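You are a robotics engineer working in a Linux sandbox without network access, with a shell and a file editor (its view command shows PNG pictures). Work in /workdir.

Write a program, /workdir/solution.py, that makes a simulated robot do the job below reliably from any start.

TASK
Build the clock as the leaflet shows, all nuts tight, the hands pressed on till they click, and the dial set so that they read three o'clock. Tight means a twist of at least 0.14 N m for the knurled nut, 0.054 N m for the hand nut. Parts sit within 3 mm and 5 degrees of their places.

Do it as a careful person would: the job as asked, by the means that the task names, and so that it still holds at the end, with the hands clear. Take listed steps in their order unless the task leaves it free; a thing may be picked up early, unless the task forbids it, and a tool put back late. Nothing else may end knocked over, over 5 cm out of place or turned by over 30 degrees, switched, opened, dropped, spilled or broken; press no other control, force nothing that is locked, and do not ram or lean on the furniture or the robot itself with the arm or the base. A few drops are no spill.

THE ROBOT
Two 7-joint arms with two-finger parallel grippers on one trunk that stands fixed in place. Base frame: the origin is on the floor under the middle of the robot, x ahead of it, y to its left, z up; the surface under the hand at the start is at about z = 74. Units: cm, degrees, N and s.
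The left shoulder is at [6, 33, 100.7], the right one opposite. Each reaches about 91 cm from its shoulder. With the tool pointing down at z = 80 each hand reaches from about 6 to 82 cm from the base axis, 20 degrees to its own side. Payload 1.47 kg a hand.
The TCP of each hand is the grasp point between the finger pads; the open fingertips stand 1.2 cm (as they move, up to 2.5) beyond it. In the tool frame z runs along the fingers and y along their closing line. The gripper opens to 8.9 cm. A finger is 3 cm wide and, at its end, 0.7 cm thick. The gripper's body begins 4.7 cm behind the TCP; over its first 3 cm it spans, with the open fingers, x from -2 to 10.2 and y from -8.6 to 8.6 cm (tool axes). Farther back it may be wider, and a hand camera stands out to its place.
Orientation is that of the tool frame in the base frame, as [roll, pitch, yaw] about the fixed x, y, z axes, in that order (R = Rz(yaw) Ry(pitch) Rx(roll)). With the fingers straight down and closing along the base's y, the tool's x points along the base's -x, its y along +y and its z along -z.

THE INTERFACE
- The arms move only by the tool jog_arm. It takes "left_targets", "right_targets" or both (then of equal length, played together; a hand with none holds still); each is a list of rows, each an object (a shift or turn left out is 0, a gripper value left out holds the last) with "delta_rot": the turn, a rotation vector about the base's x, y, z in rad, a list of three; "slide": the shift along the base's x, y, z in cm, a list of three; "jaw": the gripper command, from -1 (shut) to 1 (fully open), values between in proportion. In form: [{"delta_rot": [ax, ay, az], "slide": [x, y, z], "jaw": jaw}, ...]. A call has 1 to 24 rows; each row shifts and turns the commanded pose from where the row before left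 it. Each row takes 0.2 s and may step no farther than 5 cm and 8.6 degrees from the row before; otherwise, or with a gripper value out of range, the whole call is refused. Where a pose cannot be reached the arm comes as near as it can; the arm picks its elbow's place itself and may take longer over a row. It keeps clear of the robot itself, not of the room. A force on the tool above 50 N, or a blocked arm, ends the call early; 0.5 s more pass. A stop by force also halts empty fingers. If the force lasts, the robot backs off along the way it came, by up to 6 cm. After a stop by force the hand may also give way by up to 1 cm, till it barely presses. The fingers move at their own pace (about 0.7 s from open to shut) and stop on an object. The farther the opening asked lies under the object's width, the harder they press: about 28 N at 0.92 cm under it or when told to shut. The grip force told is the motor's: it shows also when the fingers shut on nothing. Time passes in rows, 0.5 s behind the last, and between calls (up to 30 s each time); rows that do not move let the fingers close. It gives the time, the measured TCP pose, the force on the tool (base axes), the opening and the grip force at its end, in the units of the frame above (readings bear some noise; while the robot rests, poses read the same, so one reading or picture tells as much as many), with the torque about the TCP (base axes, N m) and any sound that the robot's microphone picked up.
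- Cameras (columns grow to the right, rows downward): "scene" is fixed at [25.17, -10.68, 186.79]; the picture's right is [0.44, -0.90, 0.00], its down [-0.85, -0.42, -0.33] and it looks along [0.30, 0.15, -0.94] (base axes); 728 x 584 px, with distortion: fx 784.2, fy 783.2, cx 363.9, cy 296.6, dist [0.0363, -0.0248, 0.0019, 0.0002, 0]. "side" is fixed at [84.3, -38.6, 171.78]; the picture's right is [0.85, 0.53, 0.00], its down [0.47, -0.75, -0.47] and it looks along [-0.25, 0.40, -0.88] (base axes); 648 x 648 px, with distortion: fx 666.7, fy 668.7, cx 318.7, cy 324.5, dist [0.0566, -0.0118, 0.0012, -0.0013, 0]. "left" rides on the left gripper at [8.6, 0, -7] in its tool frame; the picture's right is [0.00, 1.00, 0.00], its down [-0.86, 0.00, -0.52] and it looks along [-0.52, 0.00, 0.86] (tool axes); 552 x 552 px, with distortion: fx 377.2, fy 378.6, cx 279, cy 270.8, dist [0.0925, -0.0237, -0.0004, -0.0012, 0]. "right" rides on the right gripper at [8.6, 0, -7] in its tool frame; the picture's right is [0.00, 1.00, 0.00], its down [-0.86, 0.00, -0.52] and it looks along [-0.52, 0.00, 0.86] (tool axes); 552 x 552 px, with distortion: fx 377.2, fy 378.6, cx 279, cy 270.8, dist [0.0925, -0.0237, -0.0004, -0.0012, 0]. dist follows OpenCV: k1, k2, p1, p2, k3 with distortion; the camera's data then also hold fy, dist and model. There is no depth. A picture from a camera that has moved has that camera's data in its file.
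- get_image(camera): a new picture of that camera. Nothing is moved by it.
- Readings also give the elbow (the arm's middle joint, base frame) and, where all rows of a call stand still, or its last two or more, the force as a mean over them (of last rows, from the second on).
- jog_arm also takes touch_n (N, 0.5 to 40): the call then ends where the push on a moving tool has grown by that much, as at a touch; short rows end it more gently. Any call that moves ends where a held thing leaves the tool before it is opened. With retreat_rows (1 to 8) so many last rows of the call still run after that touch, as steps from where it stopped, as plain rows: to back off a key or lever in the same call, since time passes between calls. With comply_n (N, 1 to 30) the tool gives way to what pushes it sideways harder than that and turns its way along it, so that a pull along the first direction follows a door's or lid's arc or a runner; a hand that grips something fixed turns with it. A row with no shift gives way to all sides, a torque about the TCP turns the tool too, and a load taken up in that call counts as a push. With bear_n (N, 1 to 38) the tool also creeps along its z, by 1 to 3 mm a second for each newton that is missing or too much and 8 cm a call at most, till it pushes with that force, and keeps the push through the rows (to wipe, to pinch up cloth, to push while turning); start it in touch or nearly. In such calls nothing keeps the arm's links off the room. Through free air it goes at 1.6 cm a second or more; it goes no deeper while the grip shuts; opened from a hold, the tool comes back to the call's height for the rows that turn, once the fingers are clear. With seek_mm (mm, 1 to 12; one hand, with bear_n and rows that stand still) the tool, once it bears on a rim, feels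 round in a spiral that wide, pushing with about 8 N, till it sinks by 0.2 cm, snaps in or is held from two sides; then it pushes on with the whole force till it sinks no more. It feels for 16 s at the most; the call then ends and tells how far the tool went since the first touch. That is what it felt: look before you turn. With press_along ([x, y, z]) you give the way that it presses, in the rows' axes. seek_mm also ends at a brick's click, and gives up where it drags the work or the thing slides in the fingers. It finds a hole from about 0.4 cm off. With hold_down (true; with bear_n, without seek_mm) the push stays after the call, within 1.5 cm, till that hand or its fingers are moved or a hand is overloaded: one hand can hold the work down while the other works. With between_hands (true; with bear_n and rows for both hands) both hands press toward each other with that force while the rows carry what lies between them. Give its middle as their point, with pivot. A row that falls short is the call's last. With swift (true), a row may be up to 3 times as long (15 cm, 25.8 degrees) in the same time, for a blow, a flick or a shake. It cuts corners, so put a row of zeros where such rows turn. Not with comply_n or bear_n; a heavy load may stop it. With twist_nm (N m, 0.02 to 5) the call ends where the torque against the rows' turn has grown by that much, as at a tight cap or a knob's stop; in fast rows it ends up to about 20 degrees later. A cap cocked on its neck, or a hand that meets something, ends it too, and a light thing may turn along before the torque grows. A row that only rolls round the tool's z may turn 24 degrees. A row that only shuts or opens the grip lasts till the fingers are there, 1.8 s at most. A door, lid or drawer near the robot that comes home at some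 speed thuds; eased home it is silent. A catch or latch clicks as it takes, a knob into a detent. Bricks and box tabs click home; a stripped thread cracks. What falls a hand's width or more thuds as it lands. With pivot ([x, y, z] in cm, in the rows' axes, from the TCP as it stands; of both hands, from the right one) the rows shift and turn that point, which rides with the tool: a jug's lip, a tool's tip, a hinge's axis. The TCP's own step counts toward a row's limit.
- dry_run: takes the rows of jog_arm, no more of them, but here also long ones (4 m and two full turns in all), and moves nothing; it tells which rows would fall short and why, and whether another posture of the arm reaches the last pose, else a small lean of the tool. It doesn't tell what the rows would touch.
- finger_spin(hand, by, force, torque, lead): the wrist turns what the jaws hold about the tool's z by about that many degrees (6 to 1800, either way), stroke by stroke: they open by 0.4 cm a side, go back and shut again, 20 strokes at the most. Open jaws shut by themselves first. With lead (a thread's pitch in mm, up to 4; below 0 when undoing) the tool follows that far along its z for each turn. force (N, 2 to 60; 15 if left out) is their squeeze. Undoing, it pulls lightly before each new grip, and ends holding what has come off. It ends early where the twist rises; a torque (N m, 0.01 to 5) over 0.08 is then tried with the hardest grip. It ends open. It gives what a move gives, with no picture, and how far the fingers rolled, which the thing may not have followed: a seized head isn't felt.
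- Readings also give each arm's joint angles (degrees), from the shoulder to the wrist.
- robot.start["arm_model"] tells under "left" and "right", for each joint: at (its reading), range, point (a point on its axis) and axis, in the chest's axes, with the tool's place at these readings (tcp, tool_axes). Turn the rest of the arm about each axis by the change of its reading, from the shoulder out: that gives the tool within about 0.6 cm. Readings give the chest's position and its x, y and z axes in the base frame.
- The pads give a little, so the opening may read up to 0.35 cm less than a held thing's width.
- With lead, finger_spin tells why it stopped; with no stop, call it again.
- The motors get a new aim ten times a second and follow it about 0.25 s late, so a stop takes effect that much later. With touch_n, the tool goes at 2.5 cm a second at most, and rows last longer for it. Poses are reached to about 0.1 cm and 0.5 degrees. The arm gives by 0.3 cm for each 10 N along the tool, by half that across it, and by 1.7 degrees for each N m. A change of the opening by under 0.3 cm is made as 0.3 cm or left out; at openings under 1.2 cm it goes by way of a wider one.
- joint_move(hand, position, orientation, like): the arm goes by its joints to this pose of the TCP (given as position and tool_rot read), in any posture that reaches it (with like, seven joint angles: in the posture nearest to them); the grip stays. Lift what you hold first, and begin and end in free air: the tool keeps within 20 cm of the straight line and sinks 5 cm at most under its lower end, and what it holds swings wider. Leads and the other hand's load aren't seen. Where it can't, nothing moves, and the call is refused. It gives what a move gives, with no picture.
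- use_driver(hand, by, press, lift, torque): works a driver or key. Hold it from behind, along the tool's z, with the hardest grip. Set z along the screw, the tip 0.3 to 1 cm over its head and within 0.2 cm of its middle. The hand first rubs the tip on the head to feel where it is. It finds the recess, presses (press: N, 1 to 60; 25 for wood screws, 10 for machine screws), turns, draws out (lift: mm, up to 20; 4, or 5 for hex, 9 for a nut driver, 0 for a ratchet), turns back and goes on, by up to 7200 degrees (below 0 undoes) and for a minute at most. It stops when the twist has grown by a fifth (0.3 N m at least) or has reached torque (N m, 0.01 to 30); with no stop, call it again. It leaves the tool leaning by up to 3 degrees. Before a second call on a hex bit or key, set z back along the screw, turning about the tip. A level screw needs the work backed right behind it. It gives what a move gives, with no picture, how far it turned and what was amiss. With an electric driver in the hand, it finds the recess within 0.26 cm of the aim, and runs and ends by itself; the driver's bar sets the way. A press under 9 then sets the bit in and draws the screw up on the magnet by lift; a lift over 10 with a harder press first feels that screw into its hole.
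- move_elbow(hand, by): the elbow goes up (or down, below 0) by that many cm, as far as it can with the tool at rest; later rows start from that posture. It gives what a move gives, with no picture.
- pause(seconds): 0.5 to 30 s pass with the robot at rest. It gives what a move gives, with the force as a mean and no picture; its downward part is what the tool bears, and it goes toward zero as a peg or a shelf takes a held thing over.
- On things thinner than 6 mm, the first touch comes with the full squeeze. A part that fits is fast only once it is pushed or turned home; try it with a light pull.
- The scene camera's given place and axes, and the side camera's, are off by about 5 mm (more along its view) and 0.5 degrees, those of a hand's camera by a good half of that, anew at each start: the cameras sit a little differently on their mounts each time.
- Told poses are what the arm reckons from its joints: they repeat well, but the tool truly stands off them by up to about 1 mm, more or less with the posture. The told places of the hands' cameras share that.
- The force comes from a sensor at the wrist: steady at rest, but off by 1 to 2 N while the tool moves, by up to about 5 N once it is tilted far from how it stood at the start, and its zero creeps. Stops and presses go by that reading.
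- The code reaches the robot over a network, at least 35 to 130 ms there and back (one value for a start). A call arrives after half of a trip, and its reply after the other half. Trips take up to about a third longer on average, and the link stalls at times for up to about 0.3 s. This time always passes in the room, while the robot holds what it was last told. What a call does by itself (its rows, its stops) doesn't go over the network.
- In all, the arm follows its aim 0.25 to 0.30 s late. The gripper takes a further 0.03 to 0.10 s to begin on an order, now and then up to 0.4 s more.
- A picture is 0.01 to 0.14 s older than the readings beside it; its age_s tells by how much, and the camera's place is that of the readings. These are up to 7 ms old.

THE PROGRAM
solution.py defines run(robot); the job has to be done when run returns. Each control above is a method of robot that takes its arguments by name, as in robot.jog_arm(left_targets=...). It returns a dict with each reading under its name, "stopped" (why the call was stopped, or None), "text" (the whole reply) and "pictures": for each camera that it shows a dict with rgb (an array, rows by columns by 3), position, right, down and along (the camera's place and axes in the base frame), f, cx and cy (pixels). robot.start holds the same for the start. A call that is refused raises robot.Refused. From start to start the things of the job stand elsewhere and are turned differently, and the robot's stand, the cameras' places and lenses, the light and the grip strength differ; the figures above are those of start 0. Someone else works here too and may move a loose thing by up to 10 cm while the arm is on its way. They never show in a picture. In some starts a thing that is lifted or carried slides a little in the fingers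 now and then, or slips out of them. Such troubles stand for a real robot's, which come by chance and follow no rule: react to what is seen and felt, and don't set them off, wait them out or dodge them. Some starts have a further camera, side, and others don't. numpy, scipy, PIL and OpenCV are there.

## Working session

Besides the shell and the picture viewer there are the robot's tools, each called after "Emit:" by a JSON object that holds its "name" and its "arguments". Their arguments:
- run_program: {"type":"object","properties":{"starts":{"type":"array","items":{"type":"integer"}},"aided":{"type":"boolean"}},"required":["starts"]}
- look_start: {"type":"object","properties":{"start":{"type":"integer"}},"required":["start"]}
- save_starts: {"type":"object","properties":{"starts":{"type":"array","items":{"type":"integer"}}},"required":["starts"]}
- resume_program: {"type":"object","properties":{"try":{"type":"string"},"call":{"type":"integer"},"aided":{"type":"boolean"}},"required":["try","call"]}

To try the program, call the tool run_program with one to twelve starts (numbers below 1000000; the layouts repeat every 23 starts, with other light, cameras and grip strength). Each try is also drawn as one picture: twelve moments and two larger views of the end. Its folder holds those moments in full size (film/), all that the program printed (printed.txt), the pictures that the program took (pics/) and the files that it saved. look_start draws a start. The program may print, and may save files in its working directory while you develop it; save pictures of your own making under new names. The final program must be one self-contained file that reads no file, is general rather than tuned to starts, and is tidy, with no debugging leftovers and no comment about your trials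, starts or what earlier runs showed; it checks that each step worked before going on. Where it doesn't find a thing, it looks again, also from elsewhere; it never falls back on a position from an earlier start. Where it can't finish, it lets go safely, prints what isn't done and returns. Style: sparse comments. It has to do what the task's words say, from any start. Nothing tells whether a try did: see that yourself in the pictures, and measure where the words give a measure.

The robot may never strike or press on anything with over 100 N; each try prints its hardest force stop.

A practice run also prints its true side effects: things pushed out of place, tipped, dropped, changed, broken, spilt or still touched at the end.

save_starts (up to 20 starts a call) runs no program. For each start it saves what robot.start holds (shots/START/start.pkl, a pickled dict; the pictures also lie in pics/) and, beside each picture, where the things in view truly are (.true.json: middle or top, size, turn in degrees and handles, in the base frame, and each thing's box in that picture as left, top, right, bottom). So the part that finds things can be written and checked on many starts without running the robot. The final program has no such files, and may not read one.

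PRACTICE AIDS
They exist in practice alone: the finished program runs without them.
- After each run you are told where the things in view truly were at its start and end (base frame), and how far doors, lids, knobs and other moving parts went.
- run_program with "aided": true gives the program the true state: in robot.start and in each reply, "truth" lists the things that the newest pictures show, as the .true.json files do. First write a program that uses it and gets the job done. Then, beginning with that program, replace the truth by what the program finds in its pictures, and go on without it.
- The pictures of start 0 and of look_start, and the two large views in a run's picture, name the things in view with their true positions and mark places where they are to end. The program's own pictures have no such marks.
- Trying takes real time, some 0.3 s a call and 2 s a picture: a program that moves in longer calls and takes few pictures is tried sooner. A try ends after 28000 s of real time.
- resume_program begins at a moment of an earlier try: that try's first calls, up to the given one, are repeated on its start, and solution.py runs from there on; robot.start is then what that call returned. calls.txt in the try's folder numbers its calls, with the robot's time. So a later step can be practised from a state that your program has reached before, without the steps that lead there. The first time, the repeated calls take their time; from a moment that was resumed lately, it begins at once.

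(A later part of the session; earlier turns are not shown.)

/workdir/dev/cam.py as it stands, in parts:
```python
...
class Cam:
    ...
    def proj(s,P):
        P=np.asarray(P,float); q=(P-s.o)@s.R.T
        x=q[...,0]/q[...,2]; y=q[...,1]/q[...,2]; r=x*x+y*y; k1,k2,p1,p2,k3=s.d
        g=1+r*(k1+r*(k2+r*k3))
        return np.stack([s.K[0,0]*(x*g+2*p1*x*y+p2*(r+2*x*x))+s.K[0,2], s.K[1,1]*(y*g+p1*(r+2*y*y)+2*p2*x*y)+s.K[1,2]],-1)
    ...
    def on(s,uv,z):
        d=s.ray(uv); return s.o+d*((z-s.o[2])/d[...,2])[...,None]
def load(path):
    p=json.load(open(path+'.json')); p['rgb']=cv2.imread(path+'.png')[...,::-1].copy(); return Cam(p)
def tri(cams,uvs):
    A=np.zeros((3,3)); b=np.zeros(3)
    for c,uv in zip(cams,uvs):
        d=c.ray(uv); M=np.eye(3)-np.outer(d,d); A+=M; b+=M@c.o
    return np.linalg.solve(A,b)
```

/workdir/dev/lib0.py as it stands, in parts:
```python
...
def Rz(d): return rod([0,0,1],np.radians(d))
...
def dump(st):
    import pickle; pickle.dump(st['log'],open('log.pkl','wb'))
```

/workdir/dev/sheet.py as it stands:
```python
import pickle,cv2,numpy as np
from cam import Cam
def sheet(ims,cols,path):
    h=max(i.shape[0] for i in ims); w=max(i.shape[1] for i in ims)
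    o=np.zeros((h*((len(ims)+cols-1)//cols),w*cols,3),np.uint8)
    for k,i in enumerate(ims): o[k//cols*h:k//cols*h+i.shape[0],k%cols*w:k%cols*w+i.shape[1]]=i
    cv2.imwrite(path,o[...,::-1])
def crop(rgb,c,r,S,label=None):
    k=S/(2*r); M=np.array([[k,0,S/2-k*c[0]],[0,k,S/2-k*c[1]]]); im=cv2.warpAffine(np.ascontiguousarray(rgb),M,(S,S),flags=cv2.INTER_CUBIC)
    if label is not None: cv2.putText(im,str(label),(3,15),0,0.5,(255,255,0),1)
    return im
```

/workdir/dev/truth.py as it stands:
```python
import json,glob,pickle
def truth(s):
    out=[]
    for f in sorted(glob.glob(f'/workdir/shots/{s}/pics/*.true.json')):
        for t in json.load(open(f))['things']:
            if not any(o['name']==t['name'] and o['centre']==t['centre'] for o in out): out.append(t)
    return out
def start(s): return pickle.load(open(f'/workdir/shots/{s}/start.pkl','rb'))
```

View /workdir/view/a.png

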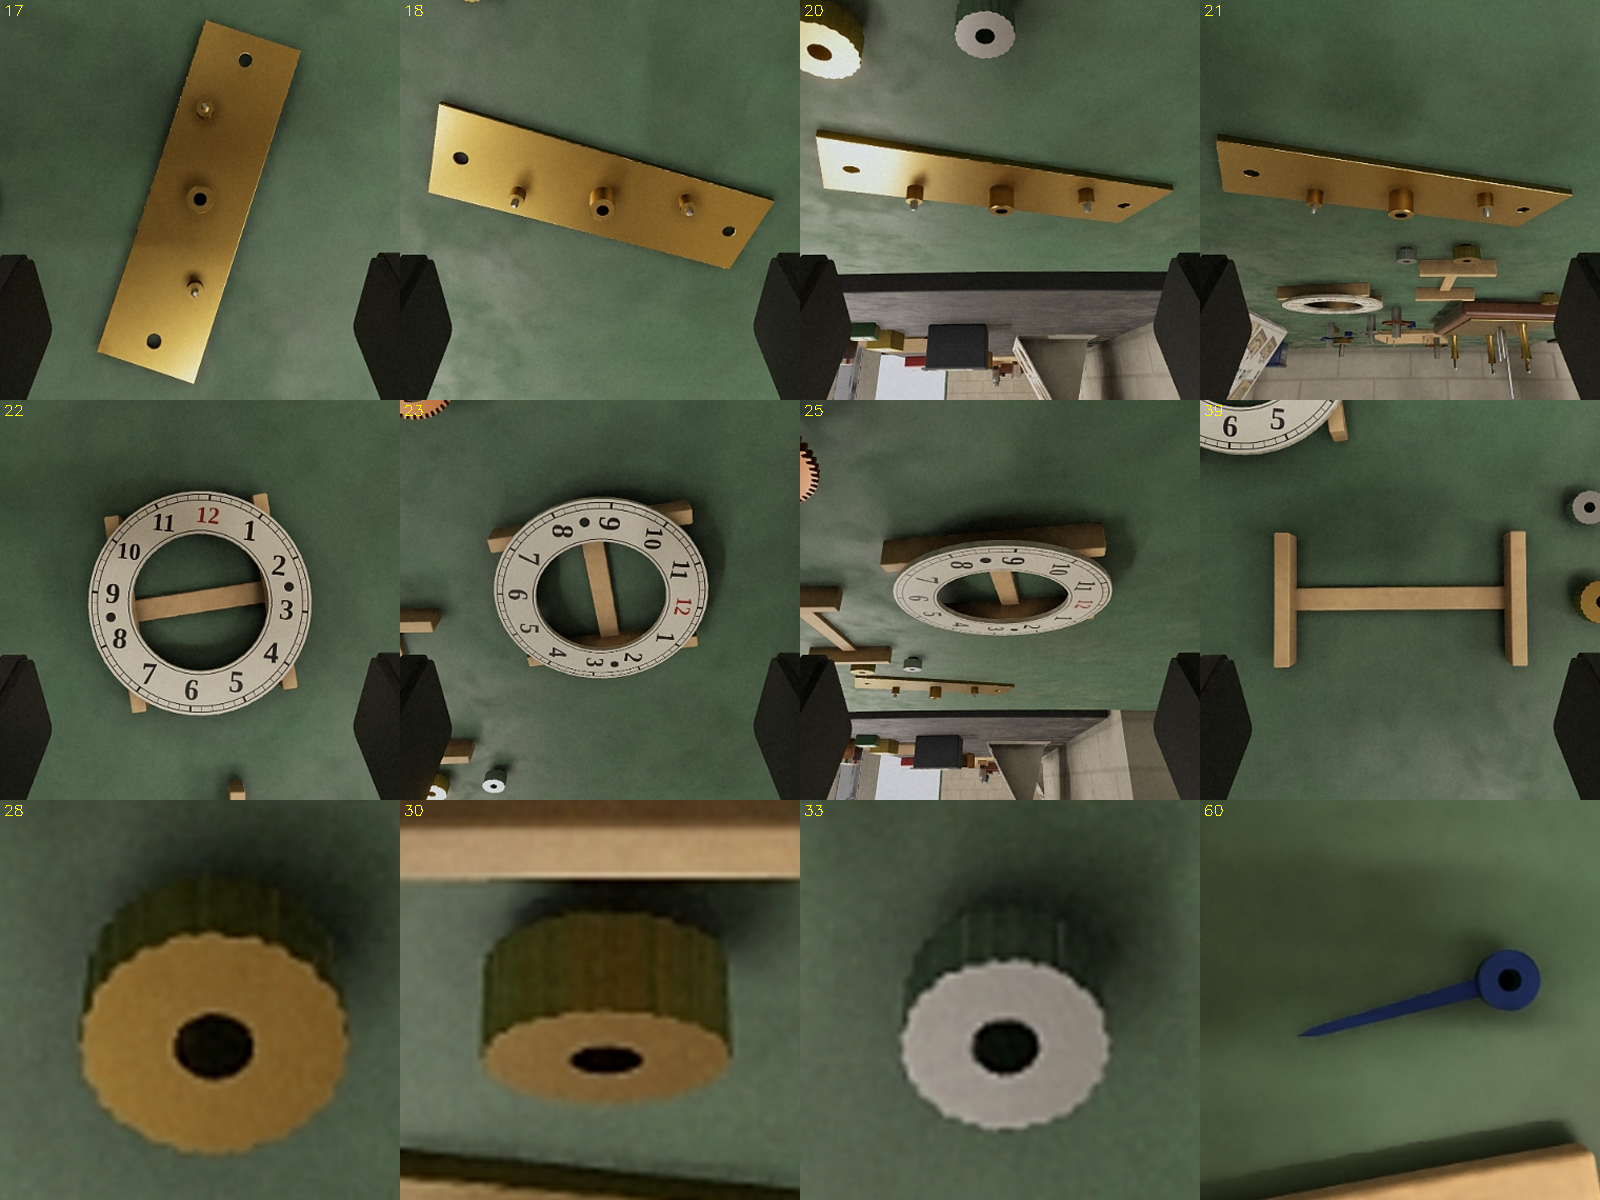

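View /workdir/view/b.png

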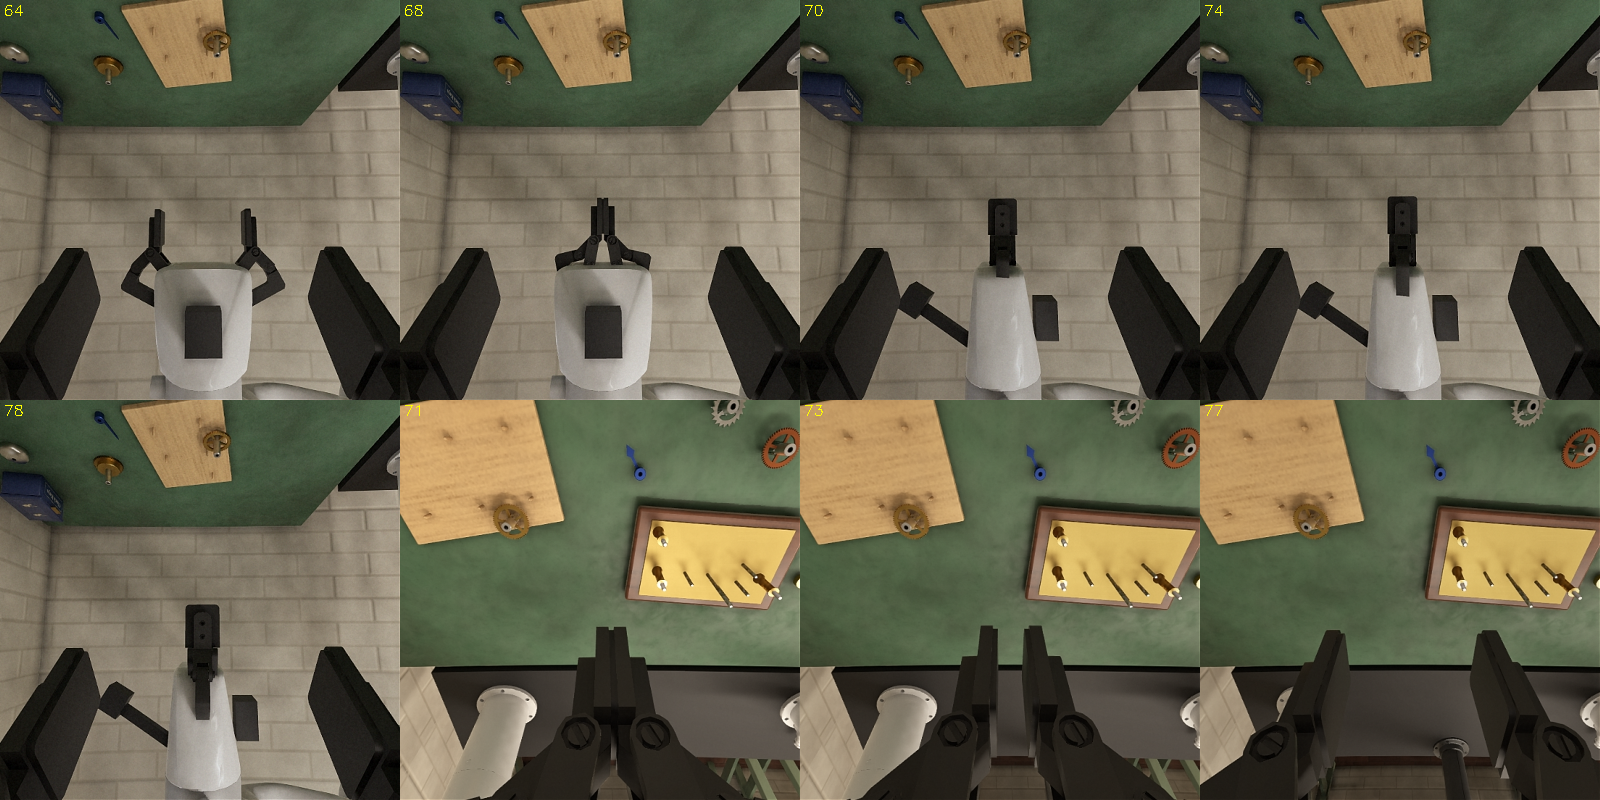

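```bash
cd /workdir/dev; cat > eng0.py <<'E'
import numpy as np, cv2, pickle
from scipy.spatial.transform import Rotation as Rot
from scipy.optimize import least_squares
from cam import Cam
from lib0 import Rz,Ry,Rx
np.set_printoptions(precision=3,suppress=True,linewidth=170)
CT=np.array([[0,1,0],[-0.8572,0,-0.515],[-0.515,0,0.8572]]); CP=np.array([8.6,0,-7])
class Shape:
    def __init__(s): s.P=[];s.T=[];s.G=[];s.tubes=[];s.boxes=[];s.sides=[];s.n=0
    def circle(s,r,z,at=(0,0),n=32):
        a=np.arange(n)*2*np.pi/n; s.P.append(np.c_[at[0]+r*np.cos(a),at[1]+r*np.sin(a),a*0+z]); s.T.append(np.c_[-np.sin(a),np.cos(a),a*0]); s.G.append(np.full(n,s.n)); s.n+=1
    def line(s,a,b,n=10,m=0.08):
        a=np.array(a,float);b=np.array(b,float);t=np.linspace(m,1-m,n)[:,None]; s.P.append(a+t*(b-a)); s.T.append(np.tile((b-a)/np.linalg.norm(b-a),(n,1))); s.G.append(np.full(n,s.n)); s.n+=1
    def poly(s,c,z,n=10,close=True):
        for a,b in list(zip(c,c[1:]+c[:1]))[:None if close else -1]: s.line([*a,z],[*b,z],n)
    def tube(s,r,z0,z1,at=(0,0),ri=0,side=0):
        s.tubes.append((*at,ri,r,z0,z1))
        if side: s.sides.append((*at,r,z0,z1,side))
    def box(s,hx,hy,z0,z1,at=(0,0),ang=0): s.boxes.append((*at,hx,hy,ang,z0,z1))
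    def samples(s,eye):
        P=list(s.P);T=list(s.T);G=list(s.G)
        for k,(x,y,r,z0,z1,n) in enumerate(s.sides):
            d=eye[:2]-[x,y]; L=np.hypot(*d); a=np.arctan2(d[1],d[0]); b=np.arccos(min(1,r/L)); z=z0+(z1-z0)*np.linspace(.15,.85,n)
            for sg in(1,-1):
                P.append(np.c_[z*0+x+r*np.cos(a+sg*b),z*0+y+r*np.sin(a+sg*b),z]); T.append(np.tile([0,0,1.],(n,1))); G.append(np.full(n,100+k))
        return np.vstack(P),np.vstack(T),np.concatenate(G)
    def hidden(s,P,eye,e=0.03):
        D=eye-P; D=np.where(np.abs(D)<1e-9,1e-9,D); hid=np.zeros(len(P),bool)
        def slab(o,d,lo,hi): a=(lo-o)/d;b=(hi-o)/d; return np.minimum(a,b),np.maximum(a,b)
        for x,y,ri,r,z0,z1 in s.tubes:
            a,b=slab(P[:,2],D[:,2],z0+e,z1-e); a=np.maximum(a,0);b=np.minimum(b,1); o=P[:,:2]-[x,y]; d=D[:,:2]
            t=np.clip(-(o*d).sum(1)/(d*d).sum(1),a,np.maximum(a,b)); f=lambda t:np.linalg.norm(o+d*t[:,None],axis=1)
            hid|=(b>a)&(f(t)<r-e)&(np.maximum(f(a),f(b))>ri+e)
        for x,y,hx,hy,ang,z0,z1 in s.boxes:
            R=Rz(ang); o=(P-[x,y,0])@R; d=D@R; d=np.where(np.abs(d)<1e-9,1e-9,d)
            a,b=slab(o,d,np.array([-hx+e,-hy+e,z0+e]),np.array([hx-e,hy-e,z1-e])); hid|=np.minimum(b.min(1),1)>np.maximum(a.max(1),0)
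        return hid
class View(Cam):
    def __init__(s,p):
        Cam.__init__(s,p); s.o0=s.o.copy(); s.R0=s.R.copy(); s.img=cv2.GaussianBlur(p['rgb'].astype(np.float32),(0,0),0.6)
    def mount(s,m):
        s.R=Rot.from_rotvec(m[3:]).as_matrix().T@s.R0; s.o=s.o0+m[:3]@s.R0; return s
def measure(v,P,T,L=4):
    u=v.proj(P); t=v.proj(P+0.02*T)-u; ln=np.linalg.norm(t,axis=1); t/=ln[:,None]+1e-9; n=np.c_[-t[:,1],t[:,0]]
    k=np.arange(-L-1,L+1.01,0.5); q=(u[:,None,None]+k[None,:,None,None]*n[:,None,None]+np.array([-1,0,1])[None,None,:,None]*t[:,None,None]).astype(np.float32)
    pr=cv2.remap(v.img,q[...,0].reshape(len(u),-1),q[...,1].reshape(len(u),-1),cv2.INTER_CUBIC).reshape(len(u),len(k),3,3).mean(2)
    g=np.linalg.norm(pr[:,2:]-pr[:,:-2],axis=2); k=k[1:-1]
    pk=(g[:,1:-1]>=g[:,2:])&(g[:,1:-1]>g[:,:-2]); sc=np.where(pk,np.sqrt(g[:,1:-1])*np.exp(-0.5*(k[1:-1]/(0.7*L))**2),0); j=sc.argmax(1)+1; i=np.arange(len(u))
    a,b,c=g[i,j-1],g[i,j],g[i,j+1]; off=k[j]+0.25*(a-c)/np.minimum(a-2*b+c,-1e-6)
    ok=(sc.max(1)>0)&(b>6)&(u.min(1)>5)&(u.max(1)<546)&(ln>0.1*0.02*25)&~((u[:,1]>335)&((u[:,0]<145)|(u[:,0]>420)))
    return u+off[:,None]*n,n,np.where(ok,np.minimum(1,b/25),0)
def pose(x): return Rz(x[3])@Rot.from_rotvec([np.radians(x[4]),np.radians(x[5]),0]).as_matrix() if len(x)>4 else Rz(x[3])
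def bundle(build,dims,free,views,x,mount,fitmount=False,Ls=(8,5,3,2,2),pfree=(0,1,3),shift=0.05,verbose=True):
    dims=dict(dims); x=np.array(x,float); mount=np.array(mount,float); sh=np.zeros((len(views),3)); pfree=list(pfree)
    def geo(S,x,m,sh,i):
        v=views[i].mount(m); v.o=v.o+sh[i]; R=pose(x); eye=(v.o-x[:3])@R; P,T,G=S.samples(eye); return v,P,T,G,R,eye
    for L in Ls:
        S=build(dims); M=[]
        for i in range(len(views)):
            v,P,T,G,R,eye=geo(S,x,mount,sh,i); tg,n,w=measure(v,P@R.T+x[:3],T@R.T,L); w[S.hidden(P,eye)]=0; M.append((tg,n,w,G))
        def unpack(p):
            d=dict(dims); d.update(zip(free,p)); k=len(free); xx=x.copy(); xx[pfree]=p[k:k+len(pfree)]; k+=len(pfree)
            return d,xx,(p[k:k+6]*[1,1,1,.03,.03,.03] if fitmount else mount),p[k+6:].reshape(-1,3)
        def res(p,raw=False):
            d,xx,m,s_=unpack(p); S=build(d); o=[]
            for i,(tg,n,w,G) in enumerate(M):
                v,P,T,G,R,eye=geo(S,xx,m,s_,i); e=((v.proj(P@R.T+xx[:3])-tg)*n).sum(1); o.append(e if raw else e*w)
            if raw: return o
            return np.r_[np.concatenate(o),s_.ravel()/shift*0.5,0.3*(p[:len(free)]-[dims[f] for f in free]),p[-s_.size-6:-s_.size]*0.1]
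        p=np.r_[[dims[f] for f in free],x[pfree],mount/[1,1,1,.03,.03,.03],sh.ravel()]
        r=least_squares(res,p,loss='soft_l1',f_scale=max(0.4,L/6),max_nfev=6); raw=res(r.x,True); dims,x,mount,sh=unpack(r.x)
    e=np.concatenate(raw);w=np.concatenate([m[2] for m in M]);G=np.concatenate([m[3] for m in M])
    if verbose: print('pose',x,'mount',mount[:3],np.degrees(mount[3:]),'mad',np.median(np.abs(e[w>0])),'shift rms',sh.std(0)); print({f:round(float(dims[f]),3) for f in free})
    return dims,x,mount,sh
def draw(v,S,x,r=None,size=400,label=None):
    from sheet import crop
    R=pose(x); eye=(v.o-x[:3])@R; P,T,G=S.samples(eye); u=v.proj(P[~S.hidden(P,eye)]@R.T+x[:3]); c=(u.max(0)+u.min(0))/2; r=r or np.ptp(u,axis=0).max()*0.62
    im=crop(v.rgb,c,r,size,label)
    for q in (u-c)*size/2/r+size/2: cv2.circle(im,tuple(np.round(q*16).astype(int)),14,(255,0,255),-1,cv2.LINE_AA,4)
    return im
E
cat > m1.py <<'E'
from eng0 import *
from sheet import *
log=pickle.load(open('../runs/005_start20/log.pkl','rb'))
V=[View(l['pic']) for l in log[:11]]
def plate(d):
    S=Shape(); S.poly([(-d['hx'],-d['hy']),(d['hx'],-d['hy']),(d['hx'],d['hy']),(-d['hx'],d['hy'])],d['z'],25); return S
d,x,m,sh=bundle(plate,dict(hx=10,hy=6,z=2.2),['z'],V,[40.8,-4.1,74,-95],np.zeros(6),True,Ls=(10,6,4))
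d,x,m,sh=bundle(plate,d,['z','hx','hy'],V,x,m,True,Ls=(3,2,2)); print(sh)
pickle.dump((x,m,sh),open('cal20r.pkl','wb'))
from cam import tri
for v,s in zip(V,sh): v.mount(m); v.o=v.o+s
R=pose(x); f=lambda P:(P-x[:3])@R
for name,a,b in [('barrel',(226,306),(272,237)),('centre',(280,370),(254,341)),('copper',(311,338),(272,346)),('esc',(351,327),(232,339)),('anchor',(359,291),(221,306))]:
    print(name,f(tri([V[2],V[4]],[a,b])))
for name,a,b in [('pl',(150,318),(292,173)),('pr',(409,340),(231,392)),('bell',(122,219),(417,177))]: print(name,f(tri([V[2],V[4]],[a,b])))
E
python3 m1.py
```

```text
pose [ 40.694  -4.178  74.    -95.2  ] mount [-0.019  0.071  0.109] [-0.122 -0.061  0.59 ] mad 0.4843389761185335 shift rms [0.03  0.072 0.117]
{'z': 2.35}
pose [ 40.692  -4.175  74.    -94.982] mount [-0.008 -0.017 -0.189] [-0.338 -0.066  0.327] mad 0.1085804272732695 shift rms [0.023 0.023 0.042]
{'z': 2.389, 'hx': 10.062, 'hy': 6.118}
[[ 0.004  0.018 -0.035]
 [-0.024 -0.028 -0.024]
 [ 0.015 -0.021  0.055]
 [ 0.015  0.03   0.081]
 [ 0.011 -0.005  0.018]
 [ 0.001 -0.01  -0.001]
 [ 0.018 -0.005 -0.08 ]
 [-0.002  0.049 -0.001]
 [-0.064 -0.002 -0.002]
 [ 0.01  -0.027  0.029]
 [-0.015  0.016 -0.026]]
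barrel [-3.483 -1.451  6.432]
centre [ 0.002 -1.474 11.563]
copper [ 1.532 -0.257 10.134]
esc [ 4.748 -2.283  6.545]
anchor [ 6.638 -3.438  0.626]
pl [-7.816 -1.497  8.03 ]
pr [ 7.897 -1.55   8.253]
bell [-8.905  4.612  7.393]
```

```bash
cd /workdir/dev; cat > m2.py <<'E'
from eng0 import *
from sheet import *
log=pickle.load(open('../runs/005_start20/log.pkl','rb'))
V=[View(l['pic']) for l in log[:11]]
x,m,sh=pickle.load(open('cal20r.pkl','rb'))
for v,s in zip(V,sh): v.mount(m); v.o=v.o+s
R=pose(x); f=lambda P:(P-x[:3])@R
for n,uv in [('barrel',(263,232)),('centre',(249,296)),('copper',(218,325)),('esc',(232,371)),('anchor',(284,373))]: print(n,f(V[8].on(uv,74+(11.5 if n=='centre' else 6.4))))
def plinth(d):
    S=Shape(); S.poly([(-d['hx'],-d['hy']),(d['hx'],-d['hy']),(d['hx'],d['hy']),(-d['hx'],d['hy'])],d['z'],25)
    for k in 'abcde':
        at=(d[k+'x'],d[k+'y']); top=d['ctop'] if k=='b' else d['ptop']
        S.tube(d['pr'],d['z'],top,at,side=8); S.circle(d['ptr'],top,at,8)
    for k in 'fgh':
        at=(d[k+'x'],d[k+'y']); s='h' if k=='h' else 'f'
        S.tube(d['fr'],d['z'],d[s+'sh']-.3,at,side=6); S.tube(d['cr'],d[s+'sh']-.3,d[s+'sh'],at); S.circle(d['cr'],d[s+'sh'],at,20); S.tube(d['sr'],d[s+'sh'],d[s+'top'],at,side=4); S.circle(d['str'],d[s+'top'],at,10)
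    return S
d=dict(hx=10.06,hy=6.118,z=2.389,pr=.2,ptr=.14,ctop=11.5,ptop=6.4,fr=.55,cr=.68,sr=.3,str=.2,fsh=6.8,hsh=6.0,ftop=8.2,htop=7.4,
 ax=-3.45,ay=-1.5,bx=0,by=-1.5,cx=1.9,cy=-3.4,dx=4.4,dy=-2.4,ex=4.45,ey=.3,fx=-7.8,fy=-1.5,gx=7.8,gy=-1.5,hx_=0)
d['hx']=10.06
def pl2(d):
    e=dict(d); S=Shape(); S.poly([(-d['W'],-d['H']),(d['W'],-d['H']),(d['W'],d['H']),(-d['W'],d['H'])],d['z'],25)
    T=plinth(e); S.P+=T.P[4:];S.T+=T.T[4:];S.G+=T.G[4:];S.tubes=T.tubes;S.sides=T.sides; return S
d.update(W=10.06,H=6.118,hx=-8.8,hy=4.5)
for k,uv in zip('acde',[(263,232),(218,325),(232,371),(284,373)]):
    d[k+'x'],d[k+'y']=f(V[8].on(uv,74+6.4))[:2]
free=[k for k in d if k!='hx_']
d,x,m,sh=bundle(pl2,d,free,V,x,m,True,Ls=(7,4,3,2,2))
pickle.dump((x,m,sh),open('cal20r.pkl','wb'))
for v,s in zip(V,sh): v.mount(m); v.o=v.o+s
sheet([draw(V[i],pl2(d),x,size=900) for i in (2,9)],2,'../view/a.png')
E
time python3 m2.py
```

```text
barrel [-3.274 -1.365  6.4  ]
centre [ 0.042 -1.46  11.5  ]
copper [ 2.257 -3.489  6.4  ]
esc [ 4.8   -2.457  6.4  ]
anchor [4.665 0.525 6.4  ]
pose [ 40.699  -4.172  74.    -94.994] mount [-0.006 -0.065 -0.1  ] [-0.424 -0.071  0.332] mad 0.17848272611816074 shift rms [0.02  0.02  0.022]
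{'hx': -8.874, 'hy': 4.542, 'z': 2.381, 'pr': 0.24, 'ptr': 0.141, 'ctop': 11.501, 'ptop': 6.536, 'fr': 0.54, 'cr': 0.703, 'sr': 0.292, 'str': 0.198, 'fsh': 6.759, 'hsh': 6.041, 'ftop': 8.363, 'htop': 7.651, 'ax': -3.534, 'ay': -1.499, 'bx': -0.004, 'by': -1.507, 'cx': 2.21, 'cy': -3.522, 'dx': 4.731, 'dy': -2.42, 'ex': 4.729, 'ey': 0.511, 'fx': -7.868, 'fy': -1.505, 'gx': 7.856, 'gy': -1.508, 'W': 10.03, 'H': 6.101}
real	0m14.503s
user	0m17.292s
sys	0m0.152s
```

View /workdir/view/a.png

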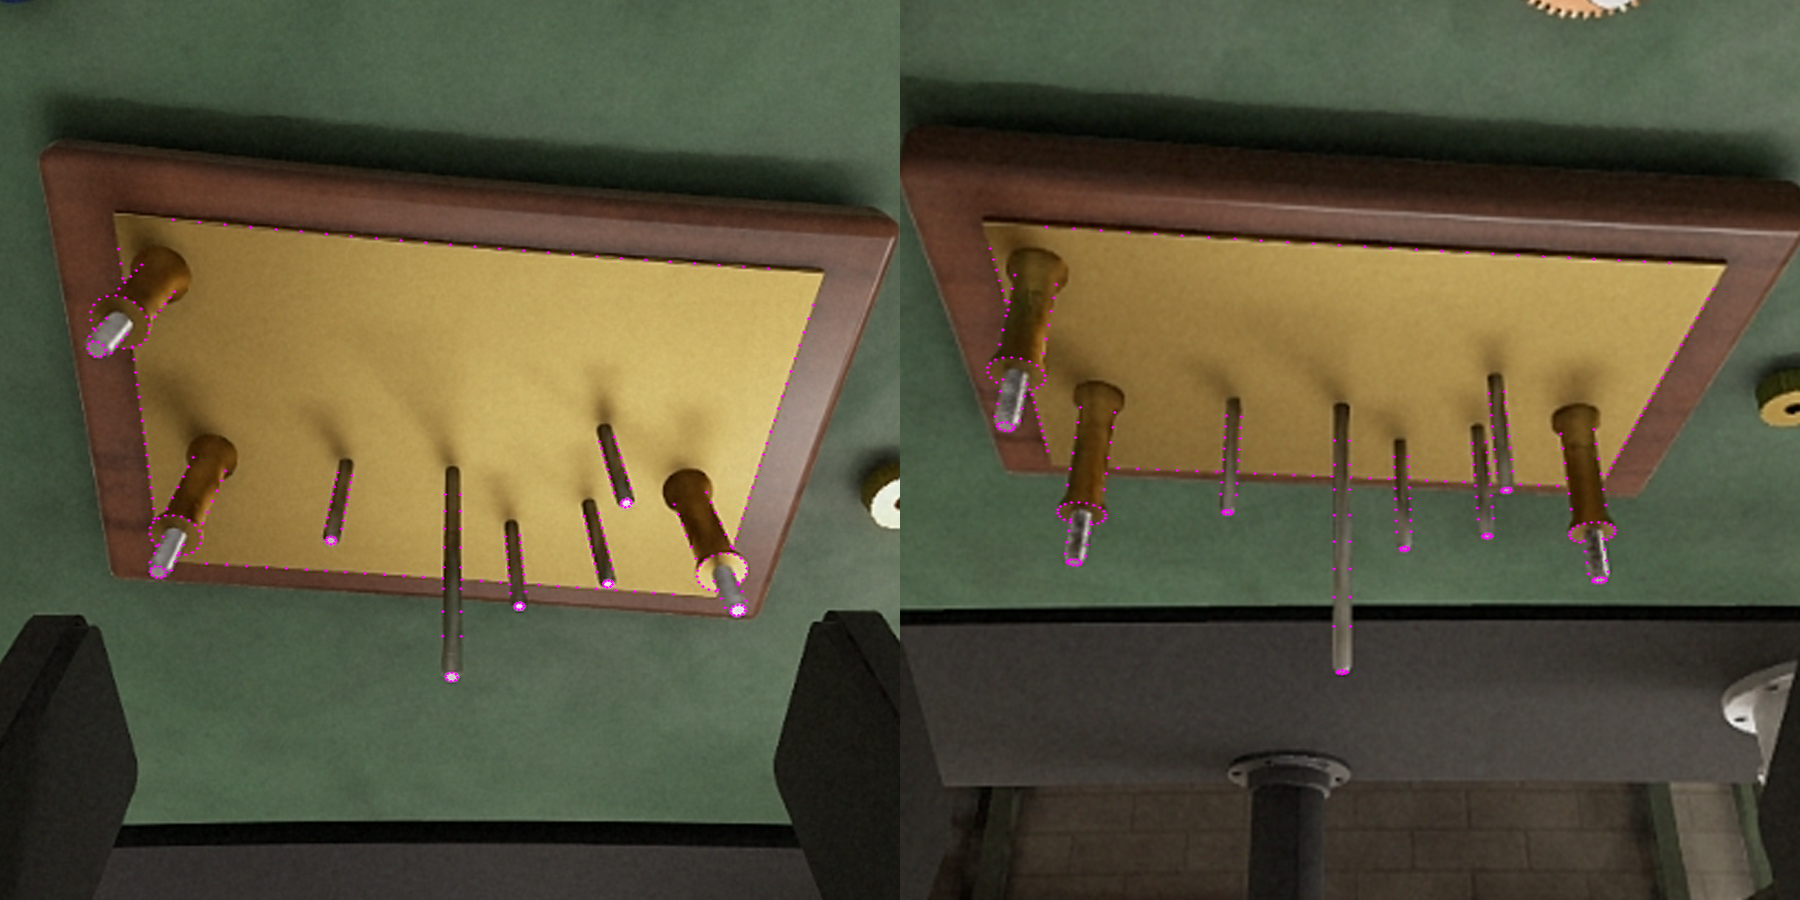

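```bash
cd /workdir/dev; cat > m3.py <<'E'
from eng0 import *
from sheet import *
from truth import truth
log=pickle.load(open('../runs/005_start20/log.pkl','rb'))
x0,mR,sh=pickle.load(open('cal20r.pkl','rb'))
T={t['name']:t for t in truth(20)}
def hub(S,d,z0): S.tube(d['hr'],z0,d['top'],ri=0,side=5); S.circle(d['hr2'],d['top'],n=24); S.circle(d['hole'],d['top'],n=14)
def wheel(d):
    S=Shape(); hub(S,d,d['z']); S.tube(d['ro'],d['z']-.3,d['z'],ri=d['ri']); S.circle(d['ri'],d['z'],n=48); S.circle(d['ro'],d['z'],n=48); S.tube(.55,0,d['z']-.3); return S
def barrel(d):
    S=Shape(); hub(S,d,d['dz']); S.tube(d['dr'],d['z'],d['dz'],side=3); S.circle(d['dr'],d['dz'],n=48); S.circle(d['dr'],d['z'],n=48); S.tube(d['ro'],d['z']-.4,d['z']); S.circle(d['ro'],d['z'],n=48); return S
def anchor(d):
    S=Shape(); hub(S,d,d['z']); S.tube(d['hr'],0,d['z']-.3,side=5); S.tube(d['cr'],d['z']-.3,d['z']); S.circle(d['cr'],d['z'],n=24)
    for sg in(1,-1):
        R=Rz(-90+sg*d['ang'])[:2,:2]; S.poly([tuple(R@p) for p in [(.75,-d['w']),(d['l1'],-d['w']),(d['l'],0),(d['l1'],d['w']),(.75,d['w'])]],d['z'],5,close=False)
    return S
def nut(d):
    S=Shape(); S.tube(d['r'],0,d['top'],side=4); S.circle(d['r'],d['top'],n=32); S.circle(d['hole'],d['top'],n=16); return S
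def fplate(d):
    S=Shape(); S.poly([(-d['W'],-d['H']),(d['W'],-d['H']),(d['W'],d['H']),(-d['W'],d['H'])],d['z'],16)
    for sg in(1,-1):
        S.circle(d['hr'],d['z'],(sg*d['hx'],0),16); at=(sg*d['px'],sg*d['py']); S.tube(d['pr'],d['z'],d['pz'],at,side=3); S.circle(d['pr'],d['pz'],at,12); S.tube(d['tr'],d['pz'],d['tz'],at,side=3);S.circle(.1,d['tz'],at,8)
    S.tube(d['br'],d['z'],d['bz'],side=3); S.circle(d['br'],d['bz'],n=20); S.circle(d['bh'],d['bz'],n=14); return S
def ring(d):
    S=Shape(); S.circle(d['ro'],d['z'],n=60); S.circle(d['ri'],d['z'],n=48)
    for sg in(1,-1): S.circle(d['hr'],d['z'],(sg*d['px'],sg*d['py']),14)
    return S
def minute(d):
    S=Shape(); S.tube(d['r'],0,d['top'],side=3); S.circle(d['r'],d['top'],n=24); S.circle(d['hole'],d['top'],n=14)
    S.poly([(-d['w0'],.75),(-d['w1'],d['l1']),(0,d['l']),(d['w1'],d['l1']),(d['w0'],.75)],d['z'],10,close=False); return S
H=dict(hr=.6,hr2=.58,hole=.27,top=4.2)
jobs=[('copper wheel',(11,12),wheel,dict(H,z=2.4,ri=1.25,ro=1.7),0),('escape wheel',(13,14,15,16),wheel,dict(H,z=2.9,ri=1.05,ro=1.55),0),
('spring barrel',(43,44,45,46,47),barrel,dict(H,z=.6,dz=1.4,dr=2.0,ro=2.5),0),('centre wheel',(48,49,50,51),wheel,dict(H,z=1.7,ri=1.6,ro=2.05),0),
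('clock anchor',(52,53,54,55),anchor,dict(H,z=2.9,cr=.75,ang=55,w=.22,l1=2.2,l=2.5),1),
('hand nut',(32,33,34,35,36),nut,dict(r=.8,top=1.1,hole=.26),0),('nut',(27,28,29,30,31),nut,dict(r=1.05,top=1.2,hole=.32),0),
('front plate',(17,18,19,20,21),fplate,dict(W=9.2,H=2.7,z=.3,hr=.38,hx=7.85,px=4.5,py=1.2,pr=.42,pz=1.0,tr=.2,tz=1.7,br=.65,bz=1.3,bh=.3),1),
('chapter ring',(22,23,24,25,26),ring,dict(ro=5.8,ri=3.6,z=.3,px=4.5,py=1.2,hr=.27),1),('minute hand',(60,61,62,63),minute,dict(r=.7,top=1.0,hole=.26,w0=.22,w1=.13,l1=4.8,l=5.5,z=.2),1)]
ims=[]
for name,idx,b,d,yaw in jobs:
    t=T.get(name) or dict(centre=[49.9,-38.7],foot_top_z=[74],yaw=0); x=[*t['centre'][:2],t['foot_top_z'][0],t['yaw']]
    if name=='clock anchor': x[:2]+=(Rz(x[3])@[0,.4,0])[:2]
    if name=='minute hand': x[:2]+=(Rz(x[3])@[0,-2.4,0])[:2]
    V=[View(log[i]['pic']) for i in idx]; right=log[idx[0]]['cam']=='right'; print('==',name,np.round(x,2))
    if right: x[0]-=.1;x[1]-=.08
    m=mR if right else np.zeros(6)
    _,x,m,sh=bundle(b,d,[],V,x,m,False,Ls=(12,8,5),pfree=(0,1,3) if yaw else (0,1),shift=.1 if right else .3,verbose=False)
    d,x,m,sh=bundle(b,d,list(d),V,x,m,False,Ls=(6,4,3,2,2),pfree=(0,1,3) if yaw else (0,1),shift=.03 if right else .2)
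    for v,s in zip(V,sh): v.mount(m); v.o=v.o+s
    ims+=[draw(V[i],b(d),x,size=330) for i in (1,-1)]
sheet(ims,5,'../view/a.png')
E
time python3 m3.py
```

```text
== copper wheel [ 55.8  -9.2  74.  -15. ]
pose [ 55.647  -8.909  74.    -15.   ] mount [-0.006 -0.065 -0.1  ] [-0.424 -0.071  0.332] mad 0.537066457206773 shift rms [0.039 0.001 0.258]
{'hr': 0.606, 'hr2': 0.583, 'hole': 0.27, 'top': 4.271, 'z': 2.428, 'ri': 1.359, 'ro': 1.826}
== escape wheel [  59.9   -1.7   74.  -112. ]
pose [  59.783   -2.091   74.    -112.   ] mount [-0.006 -0.065 -0.1  ] [-0.424 -0.071  0.332] mad 0.5692442520052845 shift rms [0.012 0.255 0.609]
{'hr': 0.603, 'hr2': 0.495, 'hole': 0.427, 'top': 4.144, 'z': 3.003, 'ri': 1.114, 'ro': 1.487}
== spring barrel [69.3 35.  74.  87. ]
pose [69.413 34.843 74.    87.   ] mount [0. 0. 0.] [0. 0. 0.] mad 0.5952237268708415 shift rms [0.154 0.133 0.362]
{'hr': 0.48, 'hr2': 0.5, 'hole': 0.422, 'top': 4.199, 'z': 0.519, 'dz': 1.368, 'dr': 2.103, 'ro': 2.642}
== centre wheel [  47.4   24.7   75.  -133. ]
pose [  47.482   24.517   75.    -133.   ] mount [0. 0. 0.] [0. 0. 0.] mad 0.4457345139366085 shift rms [0.054 0.041 0.713]
{'hr': 0.711, 'hr2': 0.568, 'hole': 0.25, 'top': 4.186, 'z': 1.71, 'ri': 1.631, 'ro': 2.081}
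== clock anchor [67.81  7.1  74.   75.  ]
pose [67.966  6.706 74.    74.954] mount [0. 0. 0.] [0. 0. 0.] mad 0.3678695551709702 shift rms [0.098 0.115 0.447]
{'hr': 0.512, 'hr2': 0.666, 'hole': 0.297, 'top': 3.927, 'z': 2.584, 'cr': 0.725, 'ang': 53.506, 'w': 0.269, 'l1': 2.529, 'l': 2.778}
== hand nut [ 54.7 -38.1  74.   -5. ]
pose [ 54.545 -38.212  74.     -5.   ] mount [-0.006 -0.065 -0.1  ] [-0.424 -0.071  0.332] mad 0.11107063504684961 shift rms [0.025 0.016 0.01 ]
{'r': 0.85, 'top': 1.027, 'hole': 0.273}
== nut [ 49.9 -38.7  74.    0. ]
pose [ 49.774 -38.778  74.      0.   ] mount [-0.006 -0.065 -0.1  ] [-0.424 -0.071  0.332] mad 0.1395726099813756 shift rms [0.041 0.006 0.02 ]
{'r': 1.096, 'top': 1.18, 'hole': 0.321}
== front plate [ 55.1 -49.8  74.  -18. ]
pose [ 55.006 -49.864  74.    -18.424] mount [-0.006 -0.065 -0.1  ] [-0.424 -0.071  0.332] mad 0.2145125106274886 shift rms [0.028 0.004 0.033]
{'W': 9.274, 'H': 2.718, 'z': 0.311, 'hr': 0.363, 'hx': 7.871, 'px': 4.58, 'py': 1.22, 'pr': 0.436, 'pz': 1.136, 'tr': 0.176, 'tz': 1.612, 'br': 0.704, 'bz': 1.62, 'bh': 0.324}
== chapter ring [ 63.2 -20.6  75.4 -96. ]
pose [ 63.06  -20.711  75.4   -95.533] mount [-0.006 -0.065 -0.1  ] [-0.424 -0.071  0.332] mad 0.13335906510629053 shift rms [0.033 0.021 0.028]
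{'ro': 5.85, 'ri': 3.598, 'z': 0.276, 'px': 4.579, 'py': 1.204, 'hr': 0.24}
== minute hand [66.52 22.48 74.   15.  ]
pose [66.76  22.669 74.    16.567] mount [0. 0. 0.] [0. 0. 0.] mad 0.4095126530196276 shift rms [0.106 0.026 0.15 ]
{'r': 0.754, 'top': 0.915, 'hole': 0.264, 'w0': 0.028, 'w1': -0.008, 'l1': 5.366, 'l': 4.828, 'z': 0.113}
real	0m10.214s
user	0m17.893s
sys	0m0.163s
```

View /workdir/view/a.png

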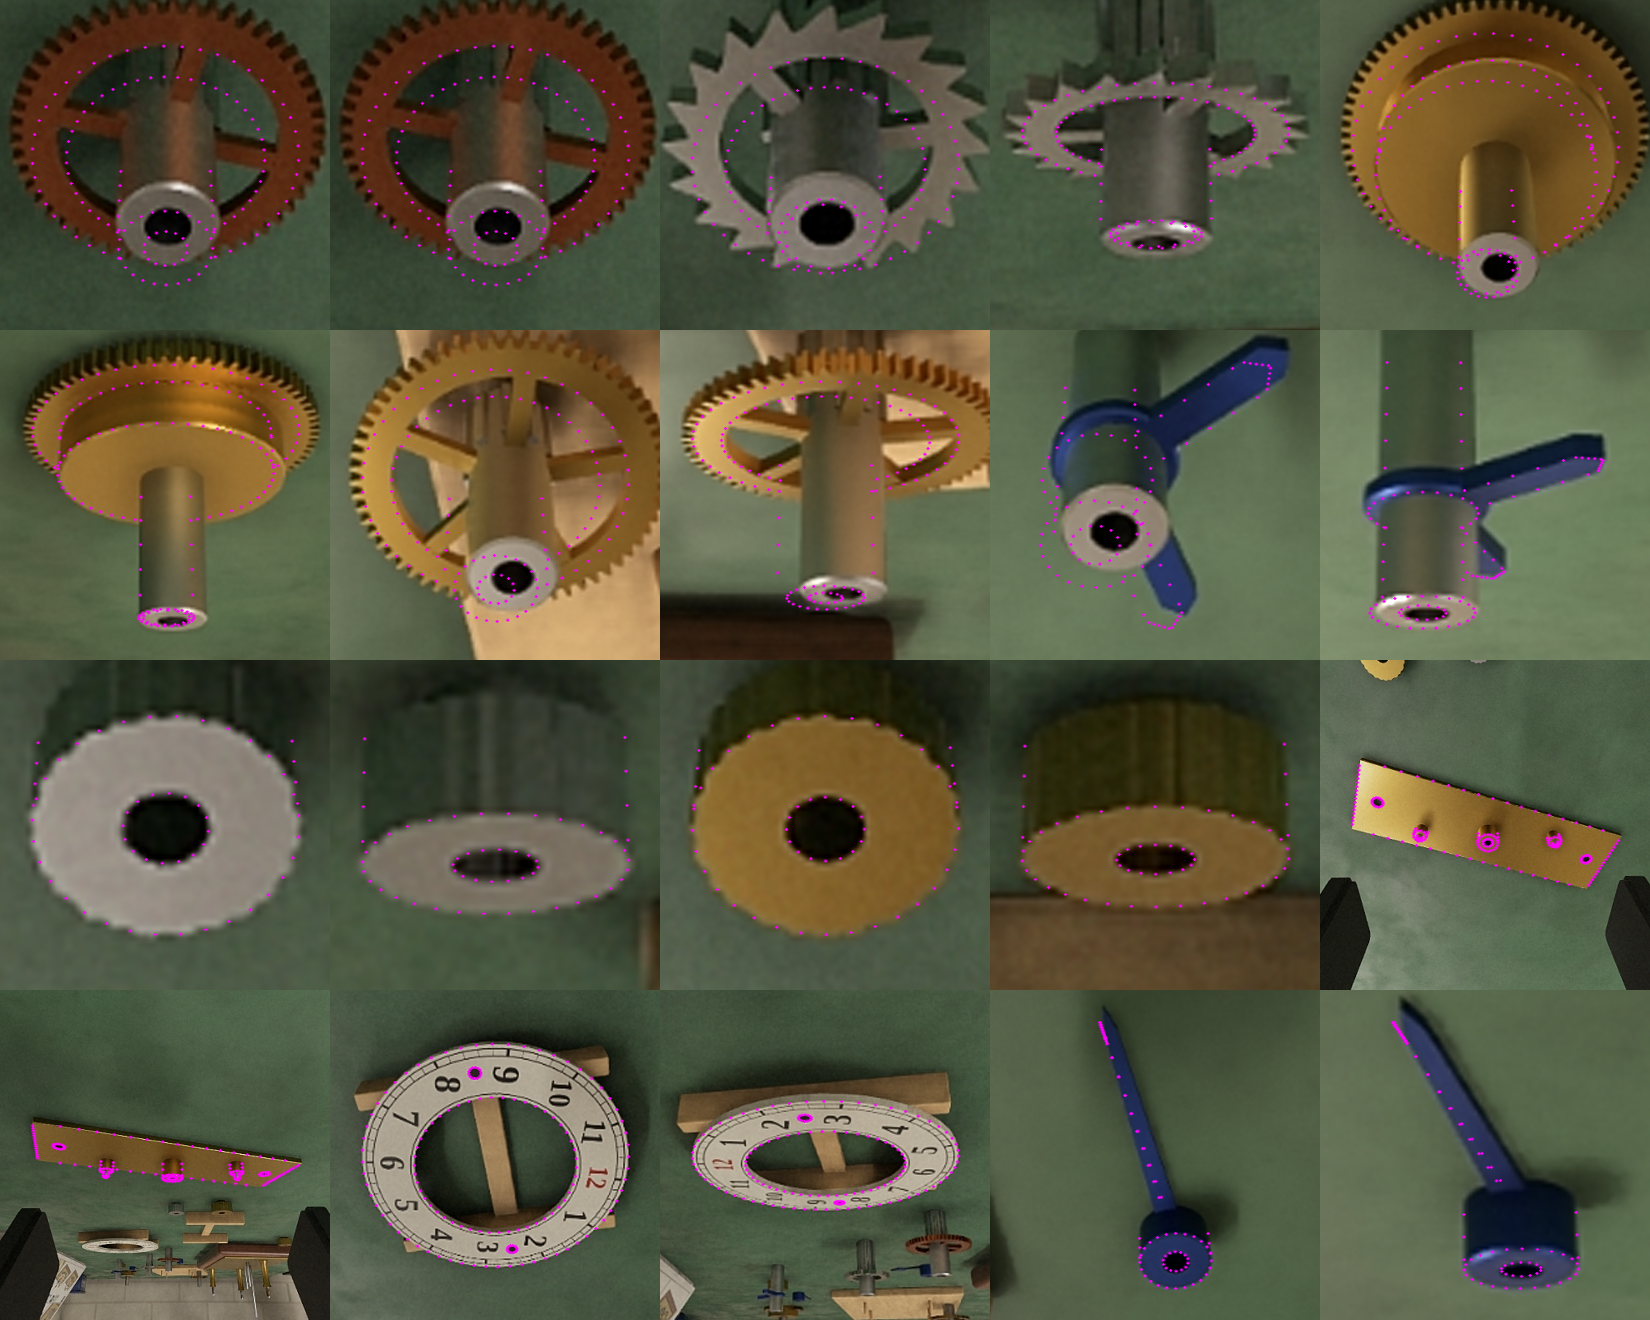

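```bash
cd /workdir/dev; python3 - <<'E'
s=open('m3.py').read()
i=s.index('ims=[]')
s=s[:i]+'''
def holec(v,P):
    u=v.proj(P); g=cv2.GaussianBlur(v.img.max(2),(0,0),1.2); x,y=np.round(u).astype(int); w=g[y-14:y+15,x-14:x+15]
    j=np.unravel_index((w-cv2.GaussianBlur(g,(0,0),7)[y-14:y+15,x-14:x+15]).argmin(),w.shape); n,lab,st,c=cv2.connectedComponentsWithStats((w<w[j]+35).astype(np.uint8)); return c[lab[j]]+[x-14,y-14]
obs=[((44,45,46,47),[69.3,35,78.2]),((49,50,51),[47.4,24.7,79.2]),((53,54,55),[67.8,7.1,78.2]),((57,58,59),[68.3,13.5,75.2]),((61,62,63),[66.6,22.5,75.0])]
O=[(k,View(log[i]['pic']),P) for k,(idx,P) in enumerate(obs) for i in idx]; O=[(k,v,P,holec(v,np.array(P))) for k,v,P in O]
def res(p): return np.r_[np.concatenate([v.mount(p[:6]*[1,1,1,.03,.03,.03]).proj([*p[6+2*k:8+2*k],P[2]])-u for k,v,P,u in O]),p[:6]*3]
r=least_squares(res,np.r_[np.zeros(6),np.ravel([P[:2] for _,P in obs])],loss='soft_l1'); mL=r.x[:6]*[1,1,1,.03,.03,.03]; print(r.x,np.abs(r.fun).max())
init=dict(zip(['spring barrel','centre wheel','clock anchor','x','minute hand'],r.x[6:].reshape(-1,2)))
ims=[]
jobs=[j for j in jobs if j[0] in('copper wheel','escape wheel','spring barrel','centre wheel','clock anchor','minute hand')]
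for name,idx,b,d,yaw in jobs:
    t=T[name]; x=[*t['centre'][:2],t['foot_top_z'][0],t['yaw']]
    V=[View(log[i]['pic']) for i in idx]; right=log[idx[0]]['cam']=='right'; m=mR if right else mL
    if right: x[0]-=.12;x[1]-=.09
    else: x[:2]=init[name]
    print('==',name,np.round(x,2))
    if name=='clock anchor': d.update(l1=2.5,l=2.75,ang=53,z=2.95)
    if name=='escape wheel': d.update(ri=1.12,ro=1.5,z=3.0)
    if name=='copper wheel': d.update(ri=1.36,ro=1.8)
    if name=='spring barrel': d.update(dr=2.08,ro=2.6)
    if name=='minute hand': d.update(z=.15); x[3]=15.3
    d,x,m,sh=bundle(b,d,list(d),V,x,m,False,Ls=(4,4,3,2,2),pfree=(0,1,3) if yaw else (0,1),shift=.01)
    for v,s in zip(V,sh): v.mount(m); v.o=v.o+s
    ims+=[draw(V[i],b(d),x,size=330) for i in (0,1,-1)]
sheet(ims,6,'../view/a.png')
'''
open('m4.py','w').write(s)
E
python3 m4.py
```

```text
[-0.331  0.075  0.564 -0.022  0.046 -0.077 69.386 35.061 47.384 24.796 67.84   7.207 68.325 13.655 66.527 22.618] 7.417145738116403
== copper wheel [ 55.68  -9.29  74.   -15.  ]
pose [ 55.623  -9.307  74.    -15.   ] mount [-0.006 -0.065 -0.1  ] [-0.424 -0.071  0.332] mad 0.1771399532993692 shift rms [0.022 0.    0.004]
{'hr': 0.624, 'hr2': 0.625, 'hole': 0.28, 'top': 4.034, 'z': 2.254, 'ri': 1.493, 'ro': 1.96}
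== escape wheel [  59.78   -1.79   74.   -112.  ]
pose [  59.783   -1.802   74.    -112.   ] mount [-0.006 -0.065 -0.1  ] [-0.424 -0.071  0.332] mad 0.18144791677197503 shift rms [0.024 0.031 0.019]
{'hr': 0.628, 'hr2': 0.631, 'hole': 0.28, 'top': 4.131, 'z': 2.845, 'ri': 1.185, 'ro': 1.568}
== spring barrel [69.39 35.06 74.   87.  ]
pose [69.391 35.047 74.    87.   ] mount [-0.331  0.075  0.564] [-0.037  0.078 -0.132] mad 0.28749633838221667 shift rms [0.017 0.014 0.024]
{'hr': 0.612, 'hr2': 0.608, 'hole': 0.27, 'top': 4.174, 'z': 0.564, 'dz': 1.387, 'dr': 2.148, 'ro': 2.691}
== centre wheel [  47.38   24.8    75.   -133.  ]
pose [  47.423   24.803   75.    -133.   ] mount [-0.331  0.075  0.564] [-0.037  0.078 -0.132] mad 0.2438307263331022 shift rms [0.022 0.003 0.014]
{'hr': 0.603, 'hr2': 0.614, 'hole': 0.269, 'top': 4.15, 'z': 1.911, 'ri': 1.743, 'ro': 2.196}
== clock anchor [67.84  7.21 74.   75.  ]
pose [67.844  7.192 74.    74.806] mount [-0.331  0.075  0.564] [-0.037  0.078 -0.132] mad 0.23242806348031575 shift rms [0.018 0.008 0.014]
{'hr': 0.606, 'hr2': 0.61, 'hole': 0.27, 'top': 4.174, 'z': 2.909, 'cr': 0.788, 'ang': 53.63, 'w': 0.251, 'l1': 2.321, 'l': 2.565}
== minute hand [66.53 22.62 74.   15.  ]
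pose [66.503 22.605 74.    15.253] mount [-0.331  0.075  0.564] [-0.037  0.078 -0.132] mad 0.16737282388598332 shift rms [0.034 0.011 0.029]
{'r': 0.731, 'top': 0.976, 'hole': 0.269, 'w0': 0.23, 'w1': 0.122, 'l1': 4.925, 'l': 5.416, 'z': 0.183}
```

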